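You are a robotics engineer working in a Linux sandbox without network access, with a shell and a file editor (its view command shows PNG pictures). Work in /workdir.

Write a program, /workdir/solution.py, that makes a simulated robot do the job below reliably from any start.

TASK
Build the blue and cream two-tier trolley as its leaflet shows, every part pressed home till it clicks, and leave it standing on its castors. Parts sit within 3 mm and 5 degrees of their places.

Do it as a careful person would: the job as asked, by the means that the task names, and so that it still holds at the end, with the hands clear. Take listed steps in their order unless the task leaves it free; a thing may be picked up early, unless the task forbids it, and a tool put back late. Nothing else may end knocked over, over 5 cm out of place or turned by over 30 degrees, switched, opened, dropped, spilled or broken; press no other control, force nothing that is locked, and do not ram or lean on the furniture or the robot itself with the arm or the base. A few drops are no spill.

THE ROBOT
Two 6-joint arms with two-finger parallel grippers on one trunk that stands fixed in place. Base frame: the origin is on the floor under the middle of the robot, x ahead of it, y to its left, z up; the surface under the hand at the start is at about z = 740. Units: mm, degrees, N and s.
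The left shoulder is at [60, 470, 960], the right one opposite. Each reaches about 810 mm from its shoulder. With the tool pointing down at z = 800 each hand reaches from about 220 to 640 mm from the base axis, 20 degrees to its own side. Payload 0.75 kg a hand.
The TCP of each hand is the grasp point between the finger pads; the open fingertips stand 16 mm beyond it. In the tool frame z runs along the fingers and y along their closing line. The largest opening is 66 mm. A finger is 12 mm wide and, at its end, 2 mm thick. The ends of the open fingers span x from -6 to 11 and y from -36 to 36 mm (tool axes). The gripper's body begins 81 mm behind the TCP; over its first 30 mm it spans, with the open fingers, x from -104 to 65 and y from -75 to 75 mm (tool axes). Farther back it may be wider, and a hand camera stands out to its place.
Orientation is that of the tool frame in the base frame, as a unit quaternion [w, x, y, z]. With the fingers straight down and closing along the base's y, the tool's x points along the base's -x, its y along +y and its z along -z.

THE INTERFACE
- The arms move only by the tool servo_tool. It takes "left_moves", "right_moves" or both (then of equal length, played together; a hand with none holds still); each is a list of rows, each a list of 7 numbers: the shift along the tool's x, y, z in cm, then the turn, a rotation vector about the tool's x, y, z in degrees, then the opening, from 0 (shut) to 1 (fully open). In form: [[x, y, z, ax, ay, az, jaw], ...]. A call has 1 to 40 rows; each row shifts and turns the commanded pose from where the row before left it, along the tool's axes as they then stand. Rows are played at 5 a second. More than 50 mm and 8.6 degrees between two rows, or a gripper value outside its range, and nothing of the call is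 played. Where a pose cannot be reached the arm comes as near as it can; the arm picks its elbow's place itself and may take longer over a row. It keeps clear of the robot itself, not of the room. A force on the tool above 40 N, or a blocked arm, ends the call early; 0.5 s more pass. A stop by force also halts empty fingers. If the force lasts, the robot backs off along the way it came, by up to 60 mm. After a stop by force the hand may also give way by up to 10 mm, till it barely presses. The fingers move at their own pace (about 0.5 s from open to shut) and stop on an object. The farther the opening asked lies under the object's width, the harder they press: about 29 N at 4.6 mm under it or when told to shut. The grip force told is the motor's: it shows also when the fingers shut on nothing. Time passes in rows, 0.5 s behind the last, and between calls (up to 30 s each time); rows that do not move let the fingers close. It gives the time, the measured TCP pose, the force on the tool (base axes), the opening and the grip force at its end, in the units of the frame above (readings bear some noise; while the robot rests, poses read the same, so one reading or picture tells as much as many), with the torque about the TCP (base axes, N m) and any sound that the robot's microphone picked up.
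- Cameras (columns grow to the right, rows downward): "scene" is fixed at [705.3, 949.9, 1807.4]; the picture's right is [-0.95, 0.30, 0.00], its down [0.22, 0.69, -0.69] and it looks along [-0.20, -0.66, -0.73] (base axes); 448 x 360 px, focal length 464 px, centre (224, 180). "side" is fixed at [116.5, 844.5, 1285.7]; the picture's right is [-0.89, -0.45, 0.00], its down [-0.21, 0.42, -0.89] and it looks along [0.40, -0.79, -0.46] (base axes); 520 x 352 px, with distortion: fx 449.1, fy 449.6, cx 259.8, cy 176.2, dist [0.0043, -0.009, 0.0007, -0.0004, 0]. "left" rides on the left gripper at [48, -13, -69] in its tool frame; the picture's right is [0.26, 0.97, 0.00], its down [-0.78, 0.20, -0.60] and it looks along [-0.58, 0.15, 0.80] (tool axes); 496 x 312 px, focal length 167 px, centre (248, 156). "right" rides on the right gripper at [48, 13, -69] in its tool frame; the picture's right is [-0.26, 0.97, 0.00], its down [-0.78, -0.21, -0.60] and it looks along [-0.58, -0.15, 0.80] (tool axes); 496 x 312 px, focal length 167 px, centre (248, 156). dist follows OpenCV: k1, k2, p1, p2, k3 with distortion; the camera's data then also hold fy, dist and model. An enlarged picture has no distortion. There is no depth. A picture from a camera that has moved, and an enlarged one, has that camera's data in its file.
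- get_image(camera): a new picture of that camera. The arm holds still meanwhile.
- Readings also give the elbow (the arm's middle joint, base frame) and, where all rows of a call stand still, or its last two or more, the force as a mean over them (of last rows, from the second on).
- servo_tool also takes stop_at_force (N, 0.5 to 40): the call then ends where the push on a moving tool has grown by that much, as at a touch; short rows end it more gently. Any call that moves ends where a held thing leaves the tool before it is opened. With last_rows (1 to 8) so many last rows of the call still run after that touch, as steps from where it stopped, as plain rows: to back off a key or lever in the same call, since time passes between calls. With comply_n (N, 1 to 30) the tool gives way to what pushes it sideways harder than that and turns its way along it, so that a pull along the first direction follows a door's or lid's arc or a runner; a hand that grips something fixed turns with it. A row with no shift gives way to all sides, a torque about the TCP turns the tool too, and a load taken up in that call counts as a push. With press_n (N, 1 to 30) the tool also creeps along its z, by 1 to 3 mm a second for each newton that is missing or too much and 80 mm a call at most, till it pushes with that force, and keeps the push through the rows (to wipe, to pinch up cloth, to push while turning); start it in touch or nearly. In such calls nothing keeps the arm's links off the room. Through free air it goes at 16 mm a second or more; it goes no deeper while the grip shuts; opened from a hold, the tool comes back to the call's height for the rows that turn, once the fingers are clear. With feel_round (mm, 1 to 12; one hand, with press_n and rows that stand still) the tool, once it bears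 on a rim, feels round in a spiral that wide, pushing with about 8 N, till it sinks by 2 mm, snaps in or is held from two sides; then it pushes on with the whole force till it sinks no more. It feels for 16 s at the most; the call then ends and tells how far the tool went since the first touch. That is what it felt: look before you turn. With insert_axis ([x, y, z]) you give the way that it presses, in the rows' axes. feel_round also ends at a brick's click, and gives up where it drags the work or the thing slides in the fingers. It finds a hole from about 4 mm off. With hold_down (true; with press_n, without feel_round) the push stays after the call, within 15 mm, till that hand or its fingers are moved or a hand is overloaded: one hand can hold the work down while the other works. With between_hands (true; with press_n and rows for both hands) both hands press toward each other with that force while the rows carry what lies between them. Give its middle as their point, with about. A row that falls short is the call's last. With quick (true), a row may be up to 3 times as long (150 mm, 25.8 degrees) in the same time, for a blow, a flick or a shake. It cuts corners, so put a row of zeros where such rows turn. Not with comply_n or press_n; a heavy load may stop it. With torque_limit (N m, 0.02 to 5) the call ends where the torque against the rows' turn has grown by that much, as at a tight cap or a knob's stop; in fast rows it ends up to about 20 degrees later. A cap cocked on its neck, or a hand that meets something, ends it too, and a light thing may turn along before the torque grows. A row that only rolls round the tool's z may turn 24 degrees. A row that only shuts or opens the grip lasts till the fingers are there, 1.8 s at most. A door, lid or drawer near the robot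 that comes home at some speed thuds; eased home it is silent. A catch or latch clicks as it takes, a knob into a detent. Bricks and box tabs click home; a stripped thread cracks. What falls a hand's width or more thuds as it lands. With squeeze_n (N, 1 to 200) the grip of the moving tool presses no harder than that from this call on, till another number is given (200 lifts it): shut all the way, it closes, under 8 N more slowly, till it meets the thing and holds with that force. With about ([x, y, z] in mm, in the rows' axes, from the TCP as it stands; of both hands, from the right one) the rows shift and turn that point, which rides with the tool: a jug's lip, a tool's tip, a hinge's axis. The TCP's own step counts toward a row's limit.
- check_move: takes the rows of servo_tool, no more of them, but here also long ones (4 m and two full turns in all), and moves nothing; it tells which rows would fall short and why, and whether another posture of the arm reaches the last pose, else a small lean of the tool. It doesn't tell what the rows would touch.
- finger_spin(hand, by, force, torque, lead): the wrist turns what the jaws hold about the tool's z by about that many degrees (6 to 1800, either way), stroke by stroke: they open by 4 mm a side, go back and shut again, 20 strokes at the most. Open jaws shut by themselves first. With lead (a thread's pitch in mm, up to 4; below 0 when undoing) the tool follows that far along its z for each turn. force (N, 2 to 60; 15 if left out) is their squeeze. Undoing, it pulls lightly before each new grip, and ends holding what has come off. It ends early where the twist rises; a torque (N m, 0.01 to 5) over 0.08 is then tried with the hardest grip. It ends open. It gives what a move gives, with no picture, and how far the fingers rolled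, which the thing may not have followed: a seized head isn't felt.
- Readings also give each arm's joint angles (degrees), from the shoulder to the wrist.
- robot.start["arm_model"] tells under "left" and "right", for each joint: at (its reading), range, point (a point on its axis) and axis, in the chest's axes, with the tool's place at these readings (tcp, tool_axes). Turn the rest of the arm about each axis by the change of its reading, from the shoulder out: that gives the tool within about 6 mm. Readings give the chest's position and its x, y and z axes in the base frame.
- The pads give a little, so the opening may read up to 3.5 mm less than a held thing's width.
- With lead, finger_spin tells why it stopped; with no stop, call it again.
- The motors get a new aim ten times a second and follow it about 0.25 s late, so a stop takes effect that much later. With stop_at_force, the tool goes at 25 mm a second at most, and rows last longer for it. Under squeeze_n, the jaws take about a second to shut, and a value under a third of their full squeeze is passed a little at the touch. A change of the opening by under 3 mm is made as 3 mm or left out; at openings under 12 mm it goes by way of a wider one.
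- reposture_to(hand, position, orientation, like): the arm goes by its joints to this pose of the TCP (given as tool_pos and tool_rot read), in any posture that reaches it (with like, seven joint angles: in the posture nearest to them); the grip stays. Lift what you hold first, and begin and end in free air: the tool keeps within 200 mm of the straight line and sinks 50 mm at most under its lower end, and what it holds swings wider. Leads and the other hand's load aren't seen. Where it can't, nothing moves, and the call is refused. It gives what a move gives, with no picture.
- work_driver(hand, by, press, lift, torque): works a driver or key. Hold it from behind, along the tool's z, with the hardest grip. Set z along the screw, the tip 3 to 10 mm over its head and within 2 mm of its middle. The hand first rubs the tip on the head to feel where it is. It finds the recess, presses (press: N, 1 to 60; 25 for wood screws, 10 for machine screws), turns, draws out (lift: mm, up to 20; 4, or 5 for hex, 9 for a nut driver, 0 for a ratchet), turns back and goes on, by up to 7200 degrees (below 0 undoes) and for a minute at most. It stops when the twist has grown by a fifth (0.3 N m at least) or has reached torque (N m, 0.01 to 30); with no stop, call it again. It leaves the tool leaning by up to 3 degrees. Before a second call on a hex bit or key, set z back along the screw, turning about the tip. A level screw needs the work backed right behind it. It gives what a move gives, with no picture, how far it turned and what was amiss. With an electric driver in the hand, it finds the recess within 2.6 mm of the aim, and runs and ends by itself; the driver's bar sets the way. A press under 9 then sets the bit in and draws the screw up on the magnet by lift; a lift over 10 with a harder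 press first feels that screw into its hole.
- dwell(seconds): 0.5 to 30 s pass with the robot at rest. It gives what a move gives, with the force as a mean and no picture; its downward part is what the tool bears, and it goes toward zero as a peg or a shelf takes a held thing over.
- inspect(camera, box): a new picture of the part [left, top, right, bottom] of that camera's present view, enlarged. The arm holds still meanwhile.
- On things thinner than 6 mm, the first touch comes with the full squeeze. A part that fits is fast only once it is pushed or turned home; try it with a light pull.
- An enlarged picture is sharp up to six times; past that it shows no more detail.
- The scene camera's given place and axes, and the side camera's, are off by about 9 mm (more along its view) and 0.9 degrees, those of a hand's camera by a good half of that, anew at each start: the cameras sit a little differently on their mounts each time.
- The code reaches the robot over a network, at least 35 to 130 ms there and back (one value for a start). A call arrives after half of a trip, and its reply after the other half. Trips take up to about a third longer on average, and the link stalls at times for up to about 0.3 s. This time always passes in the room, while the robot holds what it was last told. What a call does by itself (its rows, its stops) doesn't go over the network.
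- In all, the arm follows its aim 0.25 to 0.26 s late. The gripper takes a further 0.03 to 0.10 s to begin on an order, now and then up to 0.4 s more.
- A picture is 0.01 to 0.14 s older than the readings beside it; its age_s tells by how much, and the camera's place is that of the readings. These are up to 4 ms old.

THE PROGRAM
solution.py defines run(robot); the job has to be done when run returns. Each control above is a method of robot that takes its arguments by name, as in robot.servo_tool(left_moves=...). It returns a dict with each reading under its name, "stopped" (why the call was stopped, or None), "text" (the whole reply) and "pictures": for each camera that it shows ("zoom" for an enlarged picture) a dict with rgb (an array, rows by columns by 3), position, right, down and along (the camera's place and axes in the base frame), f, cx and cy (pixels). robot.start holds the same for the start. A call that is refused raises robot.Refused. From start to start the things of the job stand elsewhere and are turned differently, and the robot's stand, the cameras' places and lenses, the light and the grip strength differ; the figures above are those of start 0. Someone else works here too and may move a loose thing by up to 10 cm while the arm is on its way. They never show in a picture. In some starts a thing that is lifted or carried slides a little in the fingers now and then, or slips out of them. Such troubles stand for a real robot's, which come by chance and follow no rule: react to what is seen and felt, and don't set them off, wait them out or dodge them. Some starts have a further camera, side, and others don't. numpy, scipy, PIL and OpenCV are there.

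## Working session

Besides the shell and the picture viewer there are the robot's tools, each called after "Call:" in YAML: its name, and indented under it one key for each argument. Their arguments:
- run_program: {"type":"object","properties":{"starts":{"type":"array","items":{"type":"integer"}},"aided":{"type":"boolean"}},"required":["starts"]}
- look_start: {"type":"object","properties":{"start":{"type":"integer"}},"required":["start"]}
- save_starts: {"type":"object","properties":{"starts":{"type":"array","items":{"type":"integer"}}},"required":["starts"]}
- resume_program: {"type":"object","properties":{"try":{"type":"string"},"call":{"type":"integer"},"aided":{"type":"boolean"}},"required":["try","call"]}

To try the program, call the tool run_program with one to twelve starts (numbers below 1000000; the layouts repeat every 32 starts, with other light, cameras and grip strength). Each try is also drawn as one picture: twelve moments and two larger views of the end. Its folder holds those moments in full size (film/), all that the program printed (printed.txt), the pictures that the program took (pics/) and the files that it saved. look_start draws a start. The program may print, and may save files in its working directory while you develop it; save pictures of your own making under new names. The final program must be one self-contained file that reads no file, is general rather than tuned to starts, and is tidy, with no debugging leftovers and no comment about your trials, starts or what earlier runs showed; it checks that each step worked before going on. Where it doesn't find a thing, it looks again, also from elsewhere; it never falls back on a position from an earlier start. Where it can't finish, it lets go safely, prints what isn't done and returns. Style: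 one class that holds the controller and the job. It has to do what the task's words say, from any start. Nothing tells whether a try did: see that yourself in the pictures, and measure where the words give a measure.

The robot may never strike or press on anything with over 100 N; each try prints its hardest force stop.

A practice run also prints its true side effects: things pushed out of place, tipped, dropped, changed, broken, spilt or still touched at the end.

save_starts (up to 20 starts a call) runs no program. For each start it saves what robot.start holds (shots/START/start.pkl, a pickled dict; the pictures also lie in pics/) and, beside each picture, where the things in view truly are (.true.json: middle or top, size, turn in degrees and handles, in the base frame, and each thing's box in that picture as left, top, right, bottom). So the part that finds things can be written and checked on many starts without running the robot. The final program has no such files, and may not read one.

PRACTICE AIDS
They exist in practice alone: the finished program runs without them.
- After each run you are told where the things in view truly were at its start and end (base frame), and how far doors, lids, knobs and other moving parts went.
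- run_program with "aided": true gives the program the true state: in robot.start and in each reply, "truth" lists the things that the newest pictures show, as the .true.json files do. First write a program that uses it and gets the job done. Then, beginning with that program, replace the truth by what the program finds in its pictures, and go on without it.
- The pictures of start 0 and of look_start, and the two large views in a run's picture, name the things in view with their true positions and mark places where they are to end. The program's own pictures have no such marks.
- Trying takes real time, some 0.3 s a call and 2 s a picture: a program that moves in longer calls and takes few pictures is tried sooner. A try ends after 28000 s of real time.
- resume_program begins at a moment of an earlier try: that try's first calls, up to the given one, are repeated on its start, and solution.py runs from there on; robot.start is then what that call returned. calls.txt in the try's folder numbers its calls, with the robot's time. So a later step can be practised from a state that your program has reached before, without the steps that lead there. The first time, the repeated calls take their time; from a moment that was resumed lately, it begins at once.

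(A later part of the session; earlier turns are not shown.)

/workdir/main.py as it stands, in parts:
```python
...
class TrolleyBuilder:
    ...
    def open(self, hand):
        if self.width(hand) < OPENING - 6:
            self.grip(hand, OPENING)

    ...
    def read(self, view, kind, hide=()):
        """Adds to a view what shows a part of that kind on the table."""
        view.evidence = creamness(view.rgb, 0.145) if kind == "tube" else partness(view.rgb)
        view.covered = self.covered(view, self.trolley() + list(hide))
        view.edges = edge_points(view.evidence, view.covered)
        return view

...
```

Call:
run_program:
  starts: [34,35,36,37,39,40,42,43,44,45]
  aided: true

```text
start 34: the program ran to its end; ended at 2250 s after 1557 calls; force stops 0; side effects: none; picture: runs/056_start34/film.png
truly, at the start (base frame, mm): blue trolley tray middle [500.0, 10.0, 757.0], turned -90.0 degrees; blue castor middle [659.0, 472.0, 749.0], turned 128.0 degrees; blue castor middle [419.0, 214.0, 749.0], turned 41.0 degrees; blue castor middle [318.0, 160.0, 749.0], turned 44.0 degrees; blue castor middle [392.0, 473.0, 749.0], turned 176.0 degrees; cream tube middle [564.0, 411.0, 762.0], turned -95.0 degrees; cream tube middle [561.0, 366.0, 762.0], turned -95.0 degrees; cream tube middle [557.0, 321.0, 762.0], turned -95.0 degrees; cream tube middle [554.0, 276.0, 762.0], turned -95.0 degrees; cream trolley tray middle [564.0, -389.0, 757.0], turned 14.0 degrees; blue end cap middle [375.0, 56.0, 749.0], turned -160.0 degrees; blue end cap middle [378.0, 169.0, 749.0], turned 113.0 degrees; blue end cap middle [364.0, 107.0, 749.0], turned -67.0 degrees; blue end cap middle [333.0, -199.0, 749.0], turned 106.0 degrees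; second blue castor wheel middle [398.0, 195.0, 756.0], turned to -1.9 degrees (shut 0.0, open 360.0); second blue castor swivel middle [402.0, 200.0, 755.0], turned to 0.3 degrees (shut 0.0, open 360.0)
truly, at the end (base frame, mm): blue trolley tray middle [572.0, -35.0, 836.0], turned -97.0 degrees; blue castor middle [564.0, -180.0, 765.0], turned -97.0 degrees; blue castor middle [599.0, 97.0, 749.0], turned -97.0 degrees; blue castor middle [601.0, 106.0, 908.0], turned -98.0 degrees; blue castor middle [565.0, -171.0, 923.0], turned -99.0 degrees; cream tube middle [498.0, 110.0, 749.0], turned -97.0 degrees; cream tube middle [500.0, 119.0, 908.0], turned -97.0 degrees; cream tube middle [463.0, -167.0, 765.0], turned 83.0 degrees; cream tube middle [464.0, -158.0, 923.0], turned -97.0 degrees; cream trolley tray middle [391.0, -12.0, 836.0], turned -97.0 degrees; blue end cap middle [353.0, -153.0, 765.0], turned -97.0 degrees; blue end cap middle [390.0, 133.0, 908.0], turned 83.0 degrees; blue end cap middle [424.0, 237.0, 749.0], turned 110.0 degrees; blue end cap middle [355.0, -144.0, 924.0], turned -97.0 degrees; castor block middle [345.0, 320.0, 751.0], turned -90.0 degrees; fourth blue castor swivel middle [587.0, -174.0, 917.0], turned to -179.1 degrees (shut 0.0, open 360.0)
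truly, parts that move: second blue castor wheel turns from 0 (shut) to 360 (open) degrees: -1.9 at the start, -230.9 to 70.2 on the way, 70.2 at the end; second blue castor swivel turns from 0 (shut) to 360 (open) degrees: 0.3 at the start, 0.3 to 166.9 on the way, 156.9 at the end; third blue castor wheel turns from 0 (shut) to 360 (open) degrees: -1.9 at the start, -94.9 to 13 on the way, -94.9 at the end; third blue castor swivel turns from 0 (shut) to 360 (open) degrees: 0.3 at the start, 0.3 to 27.9 on the way, 8.4 at the end; fourth blue castor wheel turns from 0 (shut) to 360 (open) degrees: -2.8 at the start, -69.9 to 0.2 on the way, 0.2 at the end; fourth blue castor swivel turns from 0 (shut) to 360 (open) degrees: 0.3 at the start, -179.1 to 4.6 on the way, -179.1 at the end; first blue castor swivel turns from 0 (shut) to 360 (open) degrees: 0 at the start, -6.6 to 21.7 on the way, -6.6 at the end; first blue castor wheel turns from 0 (shut) to 360 (open) degrees: -3.5 at the start, -250 to -3.4 on the way, -250 at the end
Trouble: the cream tray has moved.
Trouble: a cap's socket can't be reached.
Trouble: the trolley is not to be seen standing.
Trouble: the trolley is not to be seen standing.
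Trouble: the trolley is not to be seen standing.
Trouble: the trolley is not to be seen standing.
Trouble: the trolley is not to be seen standing.
Trouble: the trolley is not to be seen standing.
Not done: cap 4, the last check.

start 35: the program ran to its end; ended at 1728 s after 1214 calls; force stops 0; side effects: none; picture: runs/056_start35/film.png
truly, at the start (base frame, mm): blue trolley tray middle [500.0, 60.0, 757.0], turned -90.0 degrees; blue castor middle [330.0, 157.0, 749.0], turned 35.0 degrees; blue castor middle [295.0, 193.0, 752.0], turned -2.0 degrees; blue castor middle [287.0, 371.0, 749.0], turned 89.0 degrees; blue castor middle [415.0, 481.0, 749.0], turned 25.0 degrees; cream tube middle [600.0, 474.0, 762.0], turned -101.0 degrees; cream tube middle [591.0, 430.0, 762.0], turned -101.0 degrees; cream tube middle [582.0, 385.0, 762.0], turned -101.0 degrees; cream tube middle [573.0, 341.0, 762.0], turned -101.0 degrees; cream trolley tray middle [516.0, -364.0, 757.0], turned 76.0 degrees; blue end cap middle [383.0, 127.0, 749.0], turned -136.0 degrees; blue end cap middle [275.0, -146.0, 749.0], turned -50.0 degrees; blue end cap middle [528.0, -169.0, 749.0], turned 97.0 degrees; blue end cap middle [377.0, -55.0, 749.0], turned -151.0 degrees; first blue castor swivel middle [312.0, 145.0, 755.0], turned to -0.1 degrees (shut 0.0, open 360.0); first blue castor wheel middle [307.0, 141.0, 756.0], turned to -8.0 degrees (shut 0.0, open 360.0)
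truly, at the end (base frame, mm): blue trolley tray middle [435.0, 22.0, 792.0], turned -92.0 degrees; blue castor middle [360.0, 164.0, 781.0], turned 161.0 degrees; cream tube middle [360.0, 164.0, 883.0], turned -23.0 degrees; cream tube middle [519.0, 160.0, 883.0], turned 36.0 degrees; cream tube middle [351.0, -115.0, 883.0], turned 178.0 degrees; cream tube middle [510.0, -120.0, 883.0], turned -126.0 degrees; cream trolley tray middle [435.0, 22.0, 974.0], turned 88.0 degrees; blue end cap middle [519.0, 159.0, 993.0], turned 147.0 degrees; blue end cap middle [510.0, -120.0, 993.0], turned -52.0 degrees; blue end cap middle [351.0, -115.0, 993.0], turned -34.0 degrees; blue end cap middle [360.0, 164.0, 993.0], turned 57.0 degrees; castor block middle [344.0, 370.0, 751.0], turned -90.0 degrees; first blue castor swivel middle [366.0, 162.0, 759.0], turned to 4.5 degrees (shut 0.0, open 360.0); first blue castor wheel middle [367.0, 161.0, 753.0], turned to -264.5 degrees (shut 0.0, open 360.0)
truly, parts that move: first blue castor swivel turns from 0 (shut) to 360 (open) degrees: -0.1 at the start, -34.8 to 5.7 on the way, 4.5 at the end; first blue castor wheel turns from 0 (shut) to 360 (open) degrees: -8 at the start, -264.5 to -4.5 on the way, -264.5 at the end; second blue castor swivel turns from 0 (shut) to 360 (open) degrees: 5 at the start, 5 to 78.9 on the way, 78.9 at the end; third blue castor wheel turns from 0 (shut) to 360 (open) degrees: -1.9 at the start, -69.9 to -1.4 on the way, -62.7 at the end; fourth blue castor swivel turns from 0 (shut) to 360 (open) degrees: 0.4 at the start, -11.4 to 16 on the way, -11.4 at the end; fourth blue castor wheel turns from 0 (shut) to 360 (open) degrees: -3.7 at the start, -288.7 to -3.3 on the way, -288.7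 at the end; third blue castor swivel turns from 0 (shut) to 360 (open) degrees: 0.3 at the start, -22.7 to 4.2 on the way, -22.7 at the end; second blue castor wheel turns from 0 (shut) to 360 (open) degrees: 10.8 at the start, -80.4 to 17.6 on the way, -80.4 at the end
The trolley is built.

start 36: the program ran to its end; ended at 3347 s after 2488 calls; force stops 0; side effects: trolley castor3 on the floor; picture: runs/056_start36/film.png
truly, at the start (base frame, mm): blue trolley tray middle [550.0, 60.0, 757.0], turned -90.0 degrees; blue castor middle [390.0, 528.0, 749.0], turned 162.0 degrees; blue castor middle [522.0, 520.0, 749.0], turned -163.0 degrees; blue castor middle [374.0, 175.0, 749.0], turned -168.0 degrees; cream tube middle [565.0, 437.0, 762.0], turned -82.0 degrees; cream tube middle [571.0, 393.0, 762.0], turned -82.0 degrees; cream tube middle [577.0, 348.0, 762.0], turned -82.0 degrees; cream tube middle [583.0, 304.0, 762.0], turned -82.0 degrees; cream trolley tray middle [503.0, -370.0, 757.0], turned -112.0 degrees; blue end cap middle [656.0, 240.0, 749.0], turned -97.0 degrees; blue end cap middle [469.0, -155.0, 749.0], turned -70.0 degrees; blue end cap middle [390.0, -142.0, 749.0], turned -101.0 degrees; blue end cap middle [422.0, 7.0, 749.0], turned -105.0 degrees; cap strip middle [370.0, 20.0, 747.0], turned -90.0 degrees; third blue castor swivel middle [395.0, 180.0, 755.0], turned to 0.3 degrees (shut 0.0, open 360.0); third blue castor wheel middle [401.0, 182.0, 756.0], turned to -1.9 degrees (shut 0.0, open 360.0)
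truly, at the end (base frame, mm): blue trolley tray middle [490.0, -4.0, 757.0], turned -90.0 degrees; blue castor middle [410.0, -144.0, 768.0], turned -1.0 degrees; blue castor middle [569.0, 136.0, 768.0], turned -91.0 degrees; blue castor middle [410.0, 136.0, 768.0], turned 0.0 degrees; cream tube middle [565.0, 436.0, 762.0], turned -82.0 degrees; cream tube middle [571.0, 393.0, 762.0], turned -82.0 degrees; cream tube middle [577.0, 348.0, 762.0], turned -82.0 degrees; cream tube middle [583.0, 304.0, 762.0], turned -82.0 degrees; cream trolley tray middle [503.0, -370.0, 757.0], turned -112.0 degrees; blue end cap middle [467.0, 483.0, 749.0], turned -30.0 degrees; blue end cap middle [390.0, -226.0, 749.0], turned 8.0 degrees; blue end cap middle [346.0, -298.0, 749.0], turned -122.0 degrees; blue end cap middle [471.0, 235.0, 749.0], turned -51.0 degrees; castor block middle [395.0, 370.0, 751.0], turned -90.0 degrees; first blue castor wheel middle [401.0, -144.0, 796.0], turned to -3.6 degrees (shut 0.0, open 360.0); first blue castor swivel middle [403.0, -144.0, 790.0], turned to 1.7 degrees (shut 0.0, open 360.0)
truly, parts that move: third blue castor swivel turns from 0 (shut) to 360 (open) degrees: 0.3 at the start, -7 to 2.1 on the way, 2.1 at the end; third blue castor wheel turns from 0 (shut) to 360 (open) degrees: -1.9 at the start, -81.4 to 19.1 on the way, 0.8 at the end; fourth blue castor swivel turns from 0 (shut) to 360 (open) degrees: -0 at the start, -0 to 206.1 on the way, 206.1 at the end; fourth blue castor wheel turns from 0 (shut) to 360 (open) degrees: -6.5 at the start, -6.5 to 0 on the way, -1.4 at the end; first blue castor wheel turns from 0 (shut) to 360 (open) degrees: -3.5 at the start, -3.8 to -3.1 on the way, -3.6 at the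 end; first blue castor swivel turns from 0 (shut) to 360 (open) degrees: 0 at the start, -7 to 1.7 on the way, 1.7 at the end; second blue castor wheel turns from 0 (shut) to 360 (open) degrees: -1.9 at the start, -81.3 to 44.9 on the way, 36.6 at the end; second blue castor swivel turns from 0 (shut) to 360 (open) degrees: 0.3 at the start, -72.5 to 0.3 on the way, 0.1 at the end
Trouble: the castor slipped or met something.
Trouble: a part isn't where it was in the fingers.
Trouble: the fingers missed the wheel.
Trouble: no further castor is to be found.
Trouble: no further castor is to be found.
Trouble: no further castor is to be found.
Trouble: no further castor is to be found.
Trouble: no further castor is to be found.
Trouble: no further castor is to be found.
Not done: castor 4, turning over, tube 1, tube 2, tube 3, tube 4, the cream tray, pressing it home, cap 1, cap 2, cap 3, cap 4, the last check.

start 37: the program ran to its end; ended at 1102 s after 842 calls; force stops 0; side effects: none; picture: runs/056_start37/film.png
truly, at the start (base frame, mm): blue trolley tray middle [500.0, -40.0, 757.0], turned -90.0 degrees; blue castor middle [468.0, 376.0, 749.0], turned 6.0 degrees; blue castor middle [619.0, 106.0, 750.0], turned 3.0 degrees; blue castor middle [535.0, 433.0, 749.0], turned -127.0 degrees; blue castor middle [386.0, 61.0, 749.0], turned -163.0 degrees; cream tube middle [512.0, 322.0, 762.0], turned -87.0 degrees; cream tube middle [515.0, 277.0, 762.0], turned -87.0 degrees; cream tube middle [517.0, 232.0, 762.0], turned -87.0 degrees; cream tube middle [520.0, 187.0, 762.0], turned -87.0 degrees; cream trolley tray middle [403.0, -370.0, 757.0], turned -92.0 degrees; blue end cap middle [278.0, -295.0, 749.0], turned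 -137.0 degrees; blue end cap middle [300.0, 60.0, 749.0], turned -95.0 degrees; blue end cap middle [595.0, -219.0, 749.0], turned -17.0 degrees; blue end cap middle [360.0, 108.0, 749.0], turned 81.0 degrees; cap strip middle [320.0, -80.0, 747.0], turned -90.0 degrees; fourth blue castor wheel middle [393.0, 64.0, 777.0], turned to 0.7 degrees (shut 0.0, open 360.0)
truly, at the end (base frame, mm): blue trolley tray middle [443.0, -11.0, 757.0], turned -91.0 degrees; blue castor middle [361.0, -150.0, 768.0], turned -1.0 degrees; blue castor middle [615.0, 127.0, 752.0], turned 40.0 degrees; blue castor middle [535.0, 433.0, 749.0], turned -127.0 degrees; blue castor middle [366.0, 130.0, 768.0], turned -1.0 degrees; cream tube middle [512.0, 322.0, 762.0], turned -87.0 degrees; cream tube middle [515.0, 277.0, 762.0], turned -87.0 degrees; cream tube middle [517.0, 232.0, 762.0], turned -87.0 degrees; cream tube middle [520.0, 187.0, 762.0], turned -87.0 degrees; cream trolley tray middle [403.0, -370.0, 757.0], turned -92.0 degrees; blue end cap middle [278.0, -295.0, 749.0], turned -137.0 degrees; blue end cap middle [499.0, 393.0, 749.0], turned 52.0 degrees; blue end cap middle [561.0, -408.0, 749.0], turned -139.0 degrees; blue end cap middle [439.0, 411.0, 749.0], turned 33.0 degrees; castor block middle [345.0, 270.0, 751.0], turned -90.0 degrees; first blue castor wheel middle [353.0, -150.0, 796.0], turned to -3.4 degrees (shut 0.0, open 360.0)
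truly, parts that move: fourth blue castor wheel turns from 0 (shut) to 360 (open) degrees: 0.7 at the start, -121 to 0.7 on the way, -117.4 at the end; fourth blue castor swivel turns from 0 (shut) to 360 (open) degrees: 1.1 at the start, -3.3 to 1.1 on the way, -0.6 at the end; first blue castor wheel turns from 0 (shut) to 360 (open) degrees: -3.5 at the start, -3.5 to -2.8 on the way, -3.4 at the end; first blue castor swivel turns from 0 (shut) to 360 (open) degrees: 0 at the start, -3 to 0.9 on the way, 0.9 at the end; third blue castor wheel turns from 0 (shut) to 360 (open) degrees: -2.3 at the start, -2.3 to -2.3 on the way, -2.3 at the end; third blue castor swivel turns from 0 (shut) to 360 (open) degrees: 0 at the start, 0 to 0 on the way, 0 at the end; second blue castor wheel turns from 0 (shut) to 360 (open) degrees: -0.1 at the start, -0.1 to 4.2 on the way, 4.2 at the end; second blue castor swivel turns from 0 (shut) to 360 (open) degrees: -1.4 at the start, -1.4 to -1.4 on the way, -1.4 at the end
Trouble: the castor isn't where it was in the fingers.
Trouble: a castor can't be reached.
Trouble: a castor can't be reached.
Trouble: a castor can't be reached.
Trouble: a castor can't be reached.
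Trouble: a castor can't be reached.
Trouble: a castor can't be reached.
Trouble: a castor can't be reached.
Not done: castor 3, castor 4, turning over, tube 1, tube 2, tube 3, tube 4, the cream tray, pressing it home, cap 1, cap 2, cap 3, cap 4, the last check.

start 39: the program ran to its end; ended at 1910 s after 1296 calls; force stops 0; side effects: none; picture: runs/056_start39/film.png
truly, at the start (base frame, mm): blue trolley tray middle [500.0, 10.0, 757.0], turned -90.0 degrees; blue castor middle [389.0, 65.0, 752.0], turned -25.0 degrees; blue castor middle [296.0, 246.0, 748.0], turned 111.0 degrees; blue castor middle [281.0, 326.0, 749.0], turned -95.0 degrees; blue castor middle [419.0, 375.0, 749.0], turned 28.0 degrees; cream tube middle [592.0, 418.0, 762.0], turned -82.0 degrees; cream tube middle [599.0, 374.0, 762.0], turned -82.0 degrees; cream tube middle [605.0, 329.0, 762.0], turned -82.0 degrees; cream tube middle [612.0, 285.0, 762.0], turned -82.0 degrees; cream trolley tray middle [488.0, -308.0, 757.0], turned -4.0 degrees; blue end cap middle [277.0, -267.0, 749.0], turned 34.0 degrees; blue end cap middle [380.0, -37.0, 749.0], turned -10.0 degrees; blue end cap middle [308.0, -176.0, 749.0], turned 167.0 degrees; blue end cap middle [304.0, 162.0, 749.0], turned 53.0 degrees; cap strip middle [320.0, -30.0, 747.0], turned -90.0 degrees; second blue castor wheel middle [274.0, 228.0, 756.0], turned to -13.9 degrees (shut 0.0, open 360.0)
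truly, at the end (base frame, mm): blue trolley tray middle [432.0, 11.0, 792.0], turned -91.0 degrees; blue castor middle [350.0, -127.0, 781.0], turned 90.0 degrees; cream tube middle [356.0, 153.0, 883.0], turned -36.0 degrees; cream tube middle [515.0, 149.0, 883.0], turned 53.0 degrees; cream tube middle [509.0, -130.0, 883.0], turned -113.0 degrees; cream tube middle [350.0, -127.0, 883.0], turned -128.0 degrees; cream trolley tray middle [432.0, 11.0, 974.0], turned -91.0 degrees; blue end cap middle [350.0, -127.0, 993.0], turned -145.0 degrees; blue end cap middle [355.0, 153.0, 993.0], turned 80.0 degrees; blue end cap middle [509.0, -130.0, 993.0], turned -90.0 degrees; blue end cap middle [514.0, 150.0, 993.0], turned 75.0 degrees; castor block middle [345.0, 320.0, 751.0], turned -90.0 degrees; second blue castor swivel middle [362.0, 151.0, 760.0], turned to 106.5 degrees (shut 0.0, open 360.0); second blue castor wheel middle [364.0, 150.0, 753.0], turned to -85.0 degrees (shut 0.0, open 360.0); third blue castor swivel middle [357.0, -127.0, 759.0], turned to -94.2 degrees (shut 0.0, open 360.0)
truly, parts that move: second blue castor wheel turns from 0 (shut) to 360 (open) degrees: -13.9 at the start, -85.4 to 141.4 on the way, -85 at the end; first blue castor swivel turns from 0 (shut) to 360 (open) degrees: -0 at the start, -0 to 78.9 on the way, 78.7 at the end; first blue castor wheel turns from 0 (shut) to 360 (open) degrees: 35.4 at the start, -89.1 to 37.1 on the way, -86.5 at the end; second blue castor swivel turns from 0 (shut) to 360 (open) degrees: 4.6 at the start, 2.7 to 106.5 on the way, 106.5 at the end; fourth blue castor wheel turns from 0 (shut) to 360 (open) degrees: -2.8 at the start, -91.7 to -2.3 on the way, -91 at the end; third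 blue castor wheel turns from 0 (shut) to 360 (open) degrees: -1.9 at the start, -217.7 to 2.3 on the way, -217.7 at the end; third blue castor swivel turns from 0 (shut) to 360 (open) degrees: 0.3 at the start, -107.3 to 4.4 on the way, -94.2 at the end; fourth blue castor swivel turns from 0 (shut) to 360 (open) degrees: 0.3 at the start, -6.9 to 16 on the way, -6.9 at the end
Trouble: the tube isn't where it was in the fingers.
The trolley is built.

start 40: the program ran to its end; ended at 1875 s after 1328 calls; force stops 0; side effects: none; picture: runs/056_start40/film.png
truly, at the start (base frame, mm): blue trolley tray middle [500.0, 60.0, 757.0], turned -90.0 degrees; blue castor middle [397.0, 379.0, 750.0], turned -6.0 degrees; blue castor middle [510.0, 254.0, 749.0], turned -99.0 degrees; blue castor middle [436.0, 257.0, 749.0], turned 38.0 degrees; blue castor middle [634.0, 517.0, 749.0], turned 20.0 degrees; cream tube middle [518.0, 459.0, 762.0], turned -90.0 degrees; cream tube middle [518.0, 414.0, 762.0], turned -90.0 degrees; cream tube middle [518.0, 369.0, 762.0], turned -90.0 degrees; cream tube middle [518.0, 324.0, 762.0], turned -90.0 degrees; cream trolley tray middle [447.0, -290.0, 757.0], turned 14.0 degrees; blue end cap middle [383.0, 215.0, 749.0], turned 94.0 degrees; blue end cap middle [398.0, -121.0, 749.0], turned 159.0 degrees; blue end cap middle [378.0, 15.0, 749.0], turned 29.0 degrees; blue end cap middle [376.0, 157.0, 749.0], turned -129.0 degrees; cap strip middle [320.0, 20.0, 747.0], turned -90.0 degrees; third blue castor wheel middle [414.0, 239.0, 756.0], turned to -1.9 degrees (shut 0.0, open 360.0)
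truly, at the end (base frame, mm): blue trolley tray middle [447.0, 33.0, 792.0], turned -91.0 degrees; blue castor middle [524.0, -108.0, 781.0], turned 179.0 degrees; blue castor middle [529.0, 172.0, 781.0], turned 179.0 degrees; blue castor middle [365.0, -105.0, 781.0], turned 14.0 degrees; cream tube middle [370.0, 175.0, 883.0], turned -162.0 degrees; cream tube middle [529.0, 172.0, 883.0], turned -148.0 degrees; cream tube middle [365.0, -105.0, 883.0], turned -48.0 degrees; cream tube middle [524.0, -108.0, 883.0], turned -36.0 degrees; cream trolley tray middle [447.0, 33.0, 974.0], turned -91.0 degrees; blue end cap middle [370.0, 175.0, 993.0], turned 40.0 degrees; blue end cap middle [524.0, -108.0, 993.0], turned -77.0 degrees; blue end cap middle [365.0, -105.0, 993.0], turned 145.0 degrees; blue end cap middle [529.0, 172.0, 993.0], turned 120.0 degrees; castor block middle [345.0, 370.0, 751.0], turned -90.0 degrees; tube rest middle [518.0, 392.0, 751.0], turned -90.0 degrees; second blue castor swivel middle [376.0, 173.0, 760.0], turned to 77.5 degrees (shut 0.0, open 360.0)
truly, parts that move: third blue castor wheel turns from 0 (shut) to 360 (open) degrees: -1.9 at the start, -79.8 to 15.8 on the way, -50 at the end; first blue castor wheel turns from 0 (shut) to 360 (open) degrees: -1.3 at the start, -44.3 to 56.4 on the way, -32.6 at the end; third blue castor swivel turns from 0 (shut) to 360 (open) degrees: 0.3 at the start, -9.8 to 14.4 on the way, 12.6 at the end; second blue castor wheel turns from 0 (shut) to 360 (open) degrees: -3.1 at the start, -144.7 to 27.1 on the way, -144.7 at the end; second blue castor swivel turns from 0 (shut) to 360 (open) degrees: 0.4 at the start, -0.7 to 77.5 on the way, 77.5 at the end; first blue castor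 swivel turns from 0 (shut) to 360 (open) degrees: 1.1 at the start, -21.9 to 3.4 on the way, -14 at the end; fourth blue castor wheel turns from 0 (shut) to 360 (open) degrees: -2.8 at the start, -81.3 to 540.6 on the way, 539.1 at the end; fourth blue castor swivel turns from 0 (shut) to 360 (open) degrees: 0.3 at the start, -1.7 to 83.9 on the way, 83.9 at the end
Trouble: the fingers missed the lump.
The trolley is built.

start 42: the simulator could not run this start; take another

start 43: the simulator could not run this start; take another

start 44: the program ran to its end; ended at 666 s after 537 calls; force stops 0; side effects: none; picture: runs/056_start44/film.png
truly, at the start (base frame, mm): blue trolley tray middle [501.0, -40.0, 757.0], turned -90.0 degrees; blue castor middle [407.0, 214.0, 749.0], turned 164.0 degrees; blue castor middle [360.0, 92.0, 749.0], turned 138.0 degrees; blue castor middle [547.0, 431.0, 749.0], turned -125.0 degrees; blue castor middle [401.0, 136.0, 752.0], turned 94.0 degrees; cream tube middle [520.0, 338.0, 762.0], turned -90.0 degrees; cream tube middle [520.0, 293.0, 762.0], turned -90.0 degrees; cream tube middle [520.0, 248.0, 762.0], turned -90.0 degrees; cream tube middle [520.0, 203.0, 762.0], turned -90.0 degrees; cream trolley tray middle [457.0, -409.0, 757.0], turned -170.0 degrees; blue end cap middle [337.0, 125.0, 749.0], turned -29.0 degrees; blue end cap middle [381.0, -75.0, 749.0], turned 80.0 degrees; blue end cap middle [498.0, -265.0, 749.0], turned -106.0 degrees; blue end cap middle [426.0, -253.0, 749.0], turned -173.0 degrees; first blue castor wheel middle [418.0, 211.0, 776.0], turned to 0.3 degrees (shut 0.0, open 360.0); first blue castor swivel middle [415.0, 211.0, 770.0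], turned to -0.0 degrees (shut 0.0, open 360.0)
truly, at the end (base frame, mm): blue trolley tray middle [497.0, -34.0, 757.0], turned -90.0 degrees; blue castor middle [326.0, 66.0, 749.0], turned -154.0 degrees; blue castor middle [417.0, 106.0, 768.0], turned -59.0 degrees; blue castor middle [547.0, 431.0, 749.0], turned -125.0 degrees; blue castor middle [401.0, 136.0, 752.0], turned 94.0 degrees; cream tube middle [520.0, 338.0, 762.0], turned -90.0 degrees; cream tube middle [520.0, 293.0, 762.0], turned -90.0 degrees; cream tube middle [520.0, 248.0, 762.0], turned -90.0 degrees; cream tube middle [520.0, 203.0, 762.0], turned -90.0 degrees; cream trolley tray middle [457.0, -409.0, 757.0], turned -170.0 degrees; blue end cap middle [337.0, 125.0, 749.0], turned -29.0 degrees; blue end cap middle [381.0, -75.0, 749.0], turned 80.0 degrees; blue end cap middle [498.0, -265.0, 749.0], turned -106.0 degrees; blue end cap middle [426.0, -253.0, 749.0], turned -173.0 degrees; castor block middle [345.0, 270.0, 751.0], turned -90.0 degrees; third blue castor swivel middle [559.0, 449.0, 755.0], turned to 0.0 degrees (shut 0.0, open 360.0)
truly, parts that move: first blue castor wheel turns from 0 (shut) to 360 (open) degrees: 0.3 at the start, -25.6 to 49.9 on the way, 47.8 at the end; first blue castor swivel turns from 0 (shut) to 360 (open) degrees: -0 at the start, -1.2 to -0 on the way, -1 at the end; second blue castor wheel turns from 0 (shut) to 360 (open) degrees: -25.4 at the start, -108.6 to -16 on the way, -19.5 at the end; second blue castor swivel turns from 0 (shut) to 360 (open) degrees: -1.2 at the start, -1.5 to 60.9 on the way, 60.1 at the end; third blue castor wheel turns from 0 (shut) to 360 (open) degrees: -2.9 at the start, -2.9 to -2.9 on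 the way, -2.9 at the end; third blue castor swivel turns from 0 (shut) to 360 (open) degrees: 0 at the start, 0 to 0 on the way, 0 at the end; fourth blue castor wheel turns from 0 (shut) to 360 (open) degrees: 0.2 at the start, 0.2 to 0.2 on the way, 0.2 at the end; fourth blue castor swivel turns from 0 (shut) to 360 (open) degrees: 0.6 at the start, 0.6 to 0.6 on the way, 0.6 at the end
Trouble: a castor can't be reached.
Trouble: a castor can't be reached.
Trouble: a castor can't be reached.
Trouble: a castor can't be reached.
Trouble: a castor can't be reached.
Trouble: a castor can't be reached.
Trouble: a castor can't be reached.
Not done: castor 2, making room, castor 3, castor 4, turning over, tube 1, tube 2, tube 3, tube 4, the cream tray, pressing it home, cap 1, cap 2, cap 3, cap 4, the last check.

start 45: the program ran to its end; ended at 1871 s after 1305 calls; force stops 0; side effects: none; picture: runs/056_start45/film.png
truly, at the start (base frame, mm): blue trolley tray middle [450.0, 10.0, 757.0], turned -90.0 degrees; blue castor middle [496.0, 458.0, 749.0], turned 63.0 degrees; blue castor middle [334.0, -38.0, 752.0], turned 37.0 degrees; blue castor middle [335.0, 145.0, 749.0], turned -123.0 degrees; blue castor middle [374.0, 290.0, 749.0], turned -78.0 degrees; cream tube middle [516.0, 397.0, 762.0], turned -82.0 degrees; cream tube middle [522.0, 352.0, 762.0], turned -82.0 degrees; cream tube middle [528.0, 308.0, 762.0], turned -82.0 degrees; cream tube middle [535.0, 263.0, 762.0], turned -82.0 degrees; cream trolley tray middle [420.0, -331.0, 757.0], turned 7.0 degrees; blue end cap middle [343.0, -119.0, 749.0], turned 108.0 degrees; blue end cap middle [329.0, -165.0, 749.0], turned 62.0 degrees; blue end cap middle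 [560.0, -166.0, 749.0], turned 4.0 degrees; blue end cap middle [486.0, 197.0, 749.0], turned 51.0 degrees; second blue castor wheel middle [343.0, -65.0, 752.0], turned to -3.4 degrees (shut 0.0, open 360.0); second blue castor swivel middle [341.0, -59.0, 752.0], turned to -0.9 degrees (shut 0.0, open 360.0)
truly, at the end (base frame, mm): blue trolley tray middle [410.0, -3.0, 792.0], turned -92.0 degrees; blue castor middle [326.0, -140.0, 781.0], turned 119.0 degrees; blue castor middle [485.0, -145.0, 781.0], turned -166.0 degrees; blue castor middle [494.0, 135.0, 781.0], turned -165.0 degrees; cream tube middle [336.0, 140.0, 883.0], turned 168.0 degrees; cream tube middle [494.0, 135.0, 883.0], turned -146.0 degrees; cream tube middle [326.0, -140.0, 883.0], turned -163.0 degrees; cream tube middle [485.0, -145.0, 883.0], turned 166.0 degrees; cream trolley tray middle [410.0, -2.0, 974.0], turned -92.0 degrees; blue end cap middle [335.0, 140.0, 993.0], turned -95.0 degrees; blue end cap middle [485.0, -145.0, 993.0], turned -72.0 degrees; blue end cap middle [327.0, -140.0, 993.0], turned -77.0 degrees; blue end cap middle [494.0, 135.0, 993.0], turned 80.0 degrees; castor block middle [295.0, 320.0, 751.0], turned -90.0 degrees; tube rest middle [524.0, 331.0, 751.0], turned -82.0 degrees; first blue castor swivel middle [333.0, -138.0, 760.0], turned to -75.1 degrees (shut 0.0, open 360.0)
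truly, parts that move: second blue castor wheel turns from 0 (shut) to 360 (open) degrees: -3.4 at the start, -61.3 to 7.3 on the way, -17.1 at the end; second blue castor swivel turns from 0 (shut) to 360 (open) degrees: -0.9 at the start, -9.5 to 76.3 on the way, -5.3 at the end; third blue castor swivel turns from 0 (shut) to 360 (open) degrees: 0.3 at the start, 0.3 to 24.9 on the way, 23.2 at the end; third blue castor wheel turns from 0 (shut) to 360 (open) degrees: -1.9 at the start, -69.9 to 0.7 on the way, -6.1 at the end; fourth blue castor wheel turns from 0 (shut) to 360 (open) degrees: -2.8 at the start, -83.2 to 615 on the way, 614 at the end; fourth blue castor swivel turns from 0 (shut) to 360 (open) degrees: 0.3 at the start, -175.6 to 2.3 on the way, -175.6 at the end; first blue castor wheel turns from 0 (shut) to 360 (open) degrees: -3.5 at the start, -67.4 to -3.2 on the way, -45.2 at the end; first blue castor swivel turns from 0 (shut) to 360 (open) degrees: 0 at the start, -91.3 to 1.6 on the way, -75.1 at the end
Trouble: a castor's socket can't be reached.
The trolley is built.
```

```bash
cd /workdir; grep -n "MARK cap 3" -A28 runs/056_start34/notes.txt | cut -c1-170
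```

```text
286:[1195 t1713 v208] MARK cap 3 12
287-[1199 t1717 v209] tray cream 116 [435.7   -2.67 960.16] [-0.  0.  1.] 93.19
288-[1213 t1736 v212] examine cap True 1.88 [279.1  139.08 750.13] [ 0.78  0.63 -0.02] [-0.62  0.78  0.09]
289-[1219 t1746 v213] last look cap 0.83 0.95 75.94 [ -57.46   30.64  108.52    4.41   40.32 -103.42]
290-[1226 t1758 v213] took cap [16.6]
291-[1226 t1758 v213] lift [19, 10, 9]
292-[1227 t1761 v213] insert cap 0 46 45.3 [-64.31  10.29 140.56 -39.7  -73.25  15.62]
293-[1228 t1762 v213] REFUSED reposture_to it found no way there; nothing moved [ 63.36  -9.74   0.   130.66  71.97 -37.49 -61.23]
294-[1228 t1762 v213] REFUSED reposture_to it found no way there; nothing moved [ 64.4   -0.49   0.   118.08  35.37  13.21  23.4 ]
295-[1230 t1766 v213] REFUSED reposture_to it found no way there; nothing moved [ 63.36  -9.74   0.   130.66  71.97 -37.49 -61.23]
296-[1230 t1766 v213] REFUSED reposture_to it found no way there; nothing moved [ 63.7   -6.48   0.   126.19  59.29 -19.62 -31.77]
297-[1236 t1774 v214] tray cream 108 [435.95  -2.45 959.98] [-0. -0.  1.] 93.24
298-[1243 t1784 v216] watch cap 2 0.69 [-0.3  -0.1  -0.51] [0.  2.1 0. ]
299-[1250 t1798 v216] hooked [ 1.16 -3.83 -8.41] 16.6
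300-[1252 t1801 v216] push 9 [0, 0] [-1.25  0.83 -0.6 ] [[-0.1, 2.0, 15.8]]
301-[1253 t1801 v216] TEXT ['heard: snap']
302-[1253 t1802 v216] push 16 [0, 0] [ 1.94  4.23 -2.3 ] [[-1.4, 2.3, 21.5]]
303-[1254 t1802 v216] TEXT ['heard: pop']
304-[1256 t1807 v216] insert cap 0 46 41.21 [-64.16  12.05 140.57 -38.65 -76.65  14.31]
305-[1260 t1812 v217] tray cream 110 [448.81   4.93 960.28] [-0. -0.  1.] 97.22
306-[1267 t1823 v219] watch cap 2 0.59 [-3.47 -0.3   0.53] [-0. -0. -0.]
307-[1272 t1835 v219] hooked [ 1.2  -4.84 -5.28] 16.6
308-[1274 t1837 v219] push 9 [0, 0] [0.2  1.13 2.7 ] [[-1.5, 0.6, 14.1]]
309-[1275 t1839 v219] push 16 [0, 0] [-0.23  0.98  2.21] [[-1.6, 1.9, 21.7]]
310-[1276 t1840 v219] push 22 [0, 0] [0.72 0.98 1.7 ] [[-3.3, 3.9, 32.2]]
311-[1277 t1841 v219] push 27 [0, 0] [  4.13   6.29 -12.22] [[0.0, -0.8, 16.6]]
312-[1280 t1847 v219] TROUBLE a cap's socket can't be reached
313-[1282 t1851 v219] lay [423.  240.  746.2] 20.0 -31.8 [-34.5   32.69 104.63   7.37  37.34 -64.09]
314-[1283 t1852 v219] REFUSED reposture_to it found no way there; nothing moved [ 25.56  21.06   0.   112.11  -5.9   39.32  54.16]
```

View /workdir/runs/056_start34/film.png

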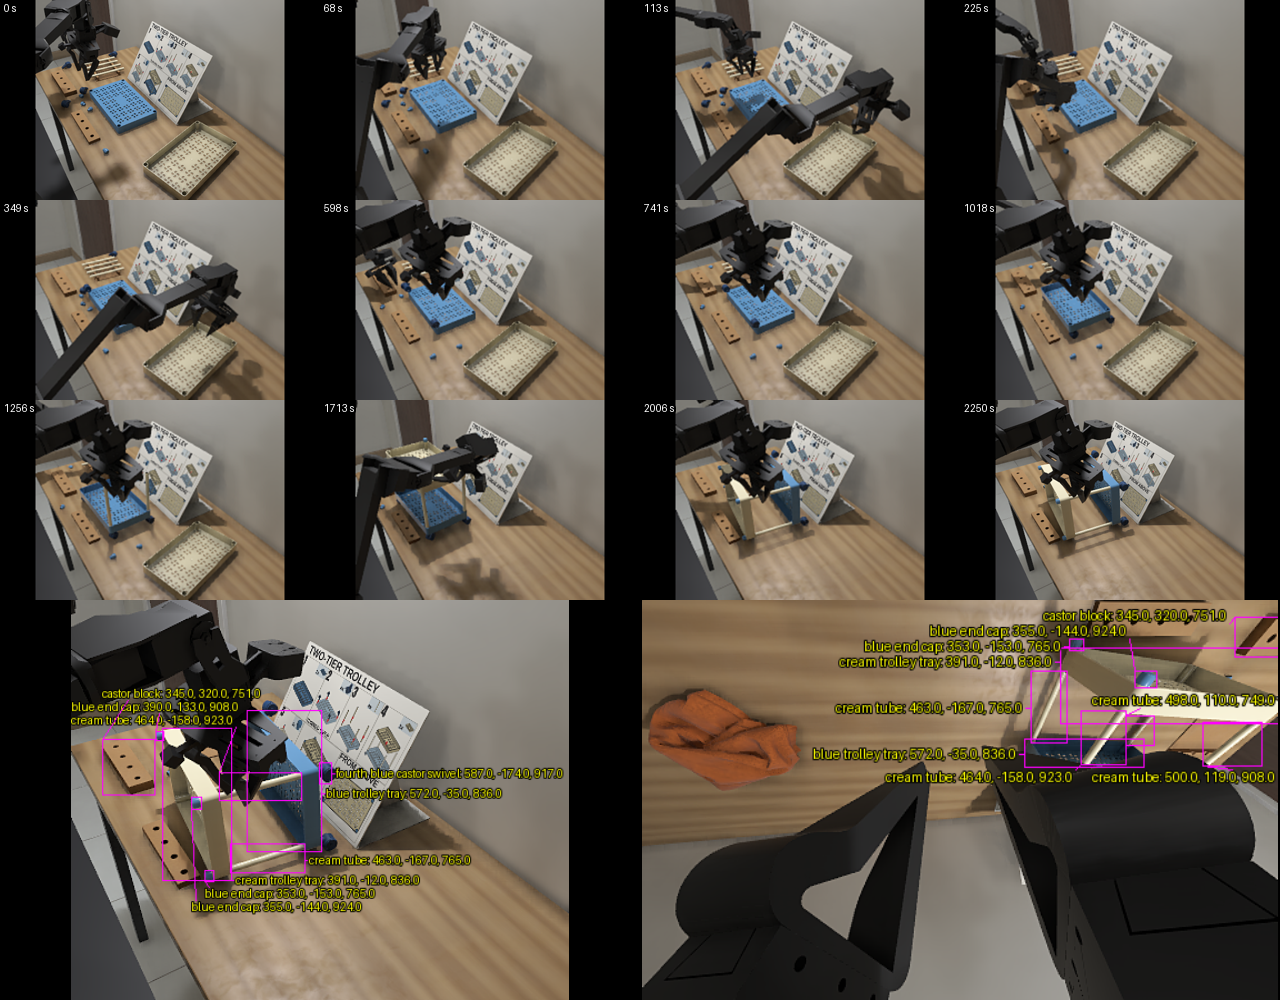

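```bash
cd /workdir; sed -n '1249,1256p;1273,1284p' runs/056_start34/calls.txt | cut -c1-200; sed -n '315,330p' runs/056_start34/notes.txt | cut -c1-150; ls runs/056_start34/film | head -20; cat > tmp/ps.py <<'E'
import sys,re,glob,collections
C=collections.defaultdict(collections.Counter)
for f in sorted(sum((glob.glob('/workdir/runs/%s_start*/notes.txt'%r) for r in sys.argv[1:]),[])):
    kind=None; last=None; L=open(f).read().split('\n')
    for i,l in enumerate(L):
        w=l.split('] ',1)[-1].split()
        if not w: continue
        if w[0] in('insert','mount','press'):
            if kind: C[kind][res]+=1
            kind=w[1] if w[0]=='insert' else w[0]; res='none'; 
        if 'heard' in l and 'snap' in l and kind:
            n=L[i+1].split('] ',1)[-1].split(); res='snap@'+(n[1] if n[0]=='push' else n[0])
        if 'heard' in l and 'pop' in l: C[kind]['POP '+f.split('/')[-2]]+=1
    if kind: C[kind][res]+=1
for k,v in C.items(): print(k,dict(sorted(v.items())))
E
./py tmp/ps.py 053 054 055 056
```

```text
1249 1793.4 s servo_tool
1250 1798.2 s servo_tool
1251 1799.2 s reposture_to
1252 1800.6 s servo_tool
1253 1801.9 s servo_tool
1254 1803.0 s reposture_to
1255 1803.9 s reposture_to
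1256 1807.1 s servo_tool
1273 1835.5 s reposture_to
1274 1837.1 s servo_tool
1275 1838.6 s servo_tool
1276 1839.9 s servo_tool
1277 1841.3 s servo_tool
1278 1842.3 s reposture_to
1279 1843.3 s reposture_to
1280 1847.3 s servo_tool
1281 1848.7 s servo_tool
1282 1850.6 s servo_tool
1283 1852.4 s reposture_to
1284 1854.3 s reposture_to
[1284 t1854 v219] REFUSED reposture_to it found no way there; nothing moved [ 25.56  21.06   0.   112.11  -5.9   39.32  54.16]
[1284 t1854 v219] REFUSED reposture_to it found no way there; nothing moved [ 31.12  12.3    0.   120.8    8.07  17.06  39.32]
[1332 t1931 v231] TROUBLE the trolley is not to be seen standing
[1373 t1993 v243] TROUBLE the trolley is not to be seen standing
[1414 t2057 v255] TROUBLE the trolley is not to be seen standing
[1455 t2120 v267] TROUBLE the trolley is not to be seen standing
[1496 t2182 v279] TROUBLE the trolley is not to be seen standing
[1537 t2245 v291] TROUBLE the trolley is not to be seen standing
[1540 t2250 v291] real 2059 s cpu 184 s
00_0s.png
01_68s.png
02_113s.png
03_225s.png
04_349s.png
05_598s.png
06_741s.png
07_1018s.png
08_1256s.png
09_1713s.png
10_2006s.png
11_2250s.png
castor {'none': 4, 'snap@16': 48, 'snap@22': 3, 'snap@9': 23}
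tube {'none': 26, 'snap@16': 30, 'snap@9': 34}
mount {'none': 20}
press {'none': 15, 'snap@16': 10, 'snap@9': 5}
cap {'POP 056_start34': 1, 'none': 10, 'snap@16': 4, 'snap@9': 49, 'snap@hooked': 1}
```

```bash
cd /workdir; cat > tmp/ps2.py <<'E'
import sys,re,glob,collections
import numpy as np
R=[]
num=lambda l:[float(x) for x in re.findall(r'-?\d+\.?\d*',l.split('] ',1)[1])]
for f in sorted(sum((glob.glob('/workdir/runs/%s_start*/notes.txt'%r) for r in sys.argv[1:]),[])):
    cur=None
    for l in open(f):
        w=l.split('] ',1)[-1].split()
        if not w: continue
        if w[0] in('insert','mount','press'): cur=dict(run=f.split('/')[-2].replace('_start','_'),n=l.split()[0][1:],kind=w[1] if w[0]=='insert' else w[0],p=[],snap=False,h=None); R.append(cur); cur['i']=w[2:4]
        elif cur is None: continue
        elif w[0]=='hooked': cur['h']=num(l)[:3]
        elif w[0]=='push': v=num(l); cur['p'].append((v[0],v[5] if len(v)<16 else v[5]))
        elif 'heard' in l and 'snap' in l: cur['snap']=True
for k in('castor','tube','cap'):
    G=[r for r in R if r['kind']==k and r['h']]
    ok=[r for r in G if r['snap']]; print(k,len(ok),'of',len(G),'hook z ok: pct',np.percentile([r['h'][2] for r in ok],[0,10,50,90,97,100]).round(1))
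    print('  before snap',sorted(round(r['p'][-2][1],1) for r in ok if len(r['p'])>1)[-8:])
    for r in G:
        if not r['snap']: print('  X',r['run'],r['n'],r['i'],np.round(r['h'],1),[round(p[1],1) for p in r['p']])
E
./py tmp/ps2.py 054 055 056
```

```text
castor 50 of 50 hook z ok: pct [-14.2 -13.3 -11.2  -9.8  -8.8  -8.6]
  before snap [1.4, 1.5, 1.6, 1.6, 1.7, 2.0, 2.1, 2.2]
tube 40 of 45 hook z ok: pct [-9.6 -9.1 -7.3 -5.6 -5.1 -5. ]
  before snap [1.0, 1.2, 1.2, 1.4, 1.8, 1.9, 2.3, 2.5]
  X 055_33 1022 ['3', '33'] [ 5.2  3.2 -1. ] []
  X 056_35 747 ['2', '6'] [ 3.2 -0.1  0.6] []
  X 056_39 684 ['3', '9'] [ 3.8 -1.5  5.6] []
  X 056_43 655 ['3', '9'] [-0.7 -0.4 -4.4] []
  X 056_45 987 ['0', '7'] [ 0.9 -1.8 -1.9] []
cap 30 of 31 hook z ok: pct [-9.7 -9.1 -8.  -7.2 -4.3 -1.3]
  before snap [-0.8, -0.6, -0.1]
  X 056_34 1256 ['0', '46'] [ 1.2 -4.8 -5.3] [2.7, 2.2, 1.7, -12.2]
```

```bash
cd /workdir; grep -vE "REFUSED|tray |thing|push|heard: snap" runs/056_start36/notes.txt | awk '/MARK castor 3/{f=1} f' | cut -c1-150 | head -40
```

```text
[857 t1209 v153] MARK castor 3 3
[894 t1247 v164] examine cap True 1.76 [458.8  486.33 750.24] [-0.5  -0.86  0.04] [ 0.86 -0.5  -0.06]
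[903 t1257 v167] examine cap True 1.88 [469.06 241.49 749.45] [0.77 0.64 0.01] [-0.63  0.77  0.06]
[913 t1270 v170] examine cap True 1.92 [ 350.26 -296.7   749.35] [ 0.85 -0.53 -0.02] [ 0.52  0.85 -0.05]
[948 t1308 v181] examine cap True 1.87 [458.79 486.16 749.54] [-0.5  -0.86 -0.05] [ 0.63 -0.33 -0.71]
[957 t1317 v184] examine cap True 1.78 [468.84 241.65 749.83] [0.77 0.63 0.08] [-0.63  0.77 -0.07]
[968 t1330 v187] examine castor True 1.87 [682.31 141.84 755.48] [0.86 0.01 0.52] [-0.01  1.   -0.01]
[968 t1330 v187] grasps [682.31 141.84 755.48] left [('left', 'wheel', 147)]
[973 t1339 v188] last look castor 0.88 0.97 147.13 [-24.29  66.63  46.57 152.41 -29.52  14.16]
[980 t1350 v188] took wheel [31.5]
[980 t1350 v188] TROUBLE the fingers missed the wheel
[993 t1370 v190] TEXT ['heard: thud']
[994 t1371 v190] TEXT ['heard: thud']
[1019 t1398 v198] tube 0.82 [572. 354. 762.] 8
[1019 t1398 v198] tube 0.79 [554. 442. 762.] 8
[1019 t1398 v198] tube 0.77 [570. 400. 762.] 8
[1019 t1398 v198] tube 0.74 [580. 310. 762.] 8
[1065 t1452 v212] examine cap True 1.89 [ 390.18 -219.7   749.06] [-0.16  0.99 -0.04] [-0.97 -0.15  0.17]
[1074 t1462 v215] examine cap True 1.88 [ 350.25 -296.52  749.5 ] [ 0.85 -0.53  0.04] [ 0.53  0.85 -0.04]
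[1109 t1540 v226] examine cap True 1.89 [458.73 486.08 749.49] [-0.51 -0.86 -0.04] [ 0.86 -0.51  0.04]
[1118 t1552 v229] examine cap True 1.79 [468.62 241.65 749.82] [0.77 0.64 0.07] [-0.64  0.75  0.19]
[1128 t1566 v232] examine cap True 1.9 [ 390.32 -219.77  749.23] [-0.16  0.99 -0.06] [-0.99 -0.16  0.02]
[1137 t1578 v235] examine cap True 1.9 [ 349.86 -296.66  748.76] [ 0.83 -0.54 -0.09] [ 0.54  0.84 -0.09]
[1172 t1621 v246] examine cap True 1.9 [458.76 486.23 749.1 ] [-0.52 -0.85 -0.05] [ 0.84 -0.52  0.17]
[1181 t1632 v249] examine cap True 1.78 [468.75 241.49 749.98] [0.77 0.64 0.06] [-0.63  0.77 -0.1 ]
[1191 t1647 v252] examine cap True 1.89 [ 390.13 -219.56  749.66] [-0.17  0.98  0.06] [-0.99 -0.17 -0.01]
[1209 t1674 v258] examine cap True 1.89 [ 350.2  -296.59  749.24] [ 0.85 -0.53 -0.  ] [ 0.53  0.85 -0.03]
[1235 t1708 v266] TROUBLE no further castor is to be found
[1271 t1756 v276] tube 0.83 [580. 310. 762.] 8
[1271 t1756 v276] tube 0.77 [558. 442. 762.] 8
[1271 t1756 v276] tube 0.73 [564. 398. 762.] 8
[1271 t1756 v276] tube 0.71 [572. 354. 762.] 8
[1306 t1800 v287] examine cap True 1.89 [458.72 486.19 749.36] [-0.51 -0.86 -0.04] [ 0.86 -0.51 -0.06]
[1315 t1811 v290] examine cap True 1.81 [468.87 241.53 750.13] [0.77 0.64 0.05] [-0.63  0.77 -0.06]
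[1325 t1826 v293] examine cap True 1.88 [ 390.61 -219.8   749.89] [-0.14  0.99  0.04] [-0.96 -0.13 -0.23]
[1334 t1839 v296] examine cap True 1.93 [ 350.56 -296.36  748.68] [ 0.86 -0.51 -0.01] [ 0.51  0.86 -0.05]
[1369 t1883 v307] examine cap True 1.89 [458.71 486.04 749.66] [-0.52 -0.86 -0.01] [ 0.69 -0.41 -0.6 ]
[1378 t1894 v310] examine cap True 1.87 [468.99 241.47 749.94] [0.77 0.64 0.02] [-0.64  0.77 -0.03]
[1388 t1909 v313] examine cap True 1.89 [ 390.2  -219.89  749.27] [-0.15  0.99 -0.06] [-0.96 -0.13  0.24]
[1397 t1920 v316] examine cap True 1.9 [ 349.97 -296.69  749.06] [ 0.83 -0.54 -0.11] [0.55 0.82 0.14]
```

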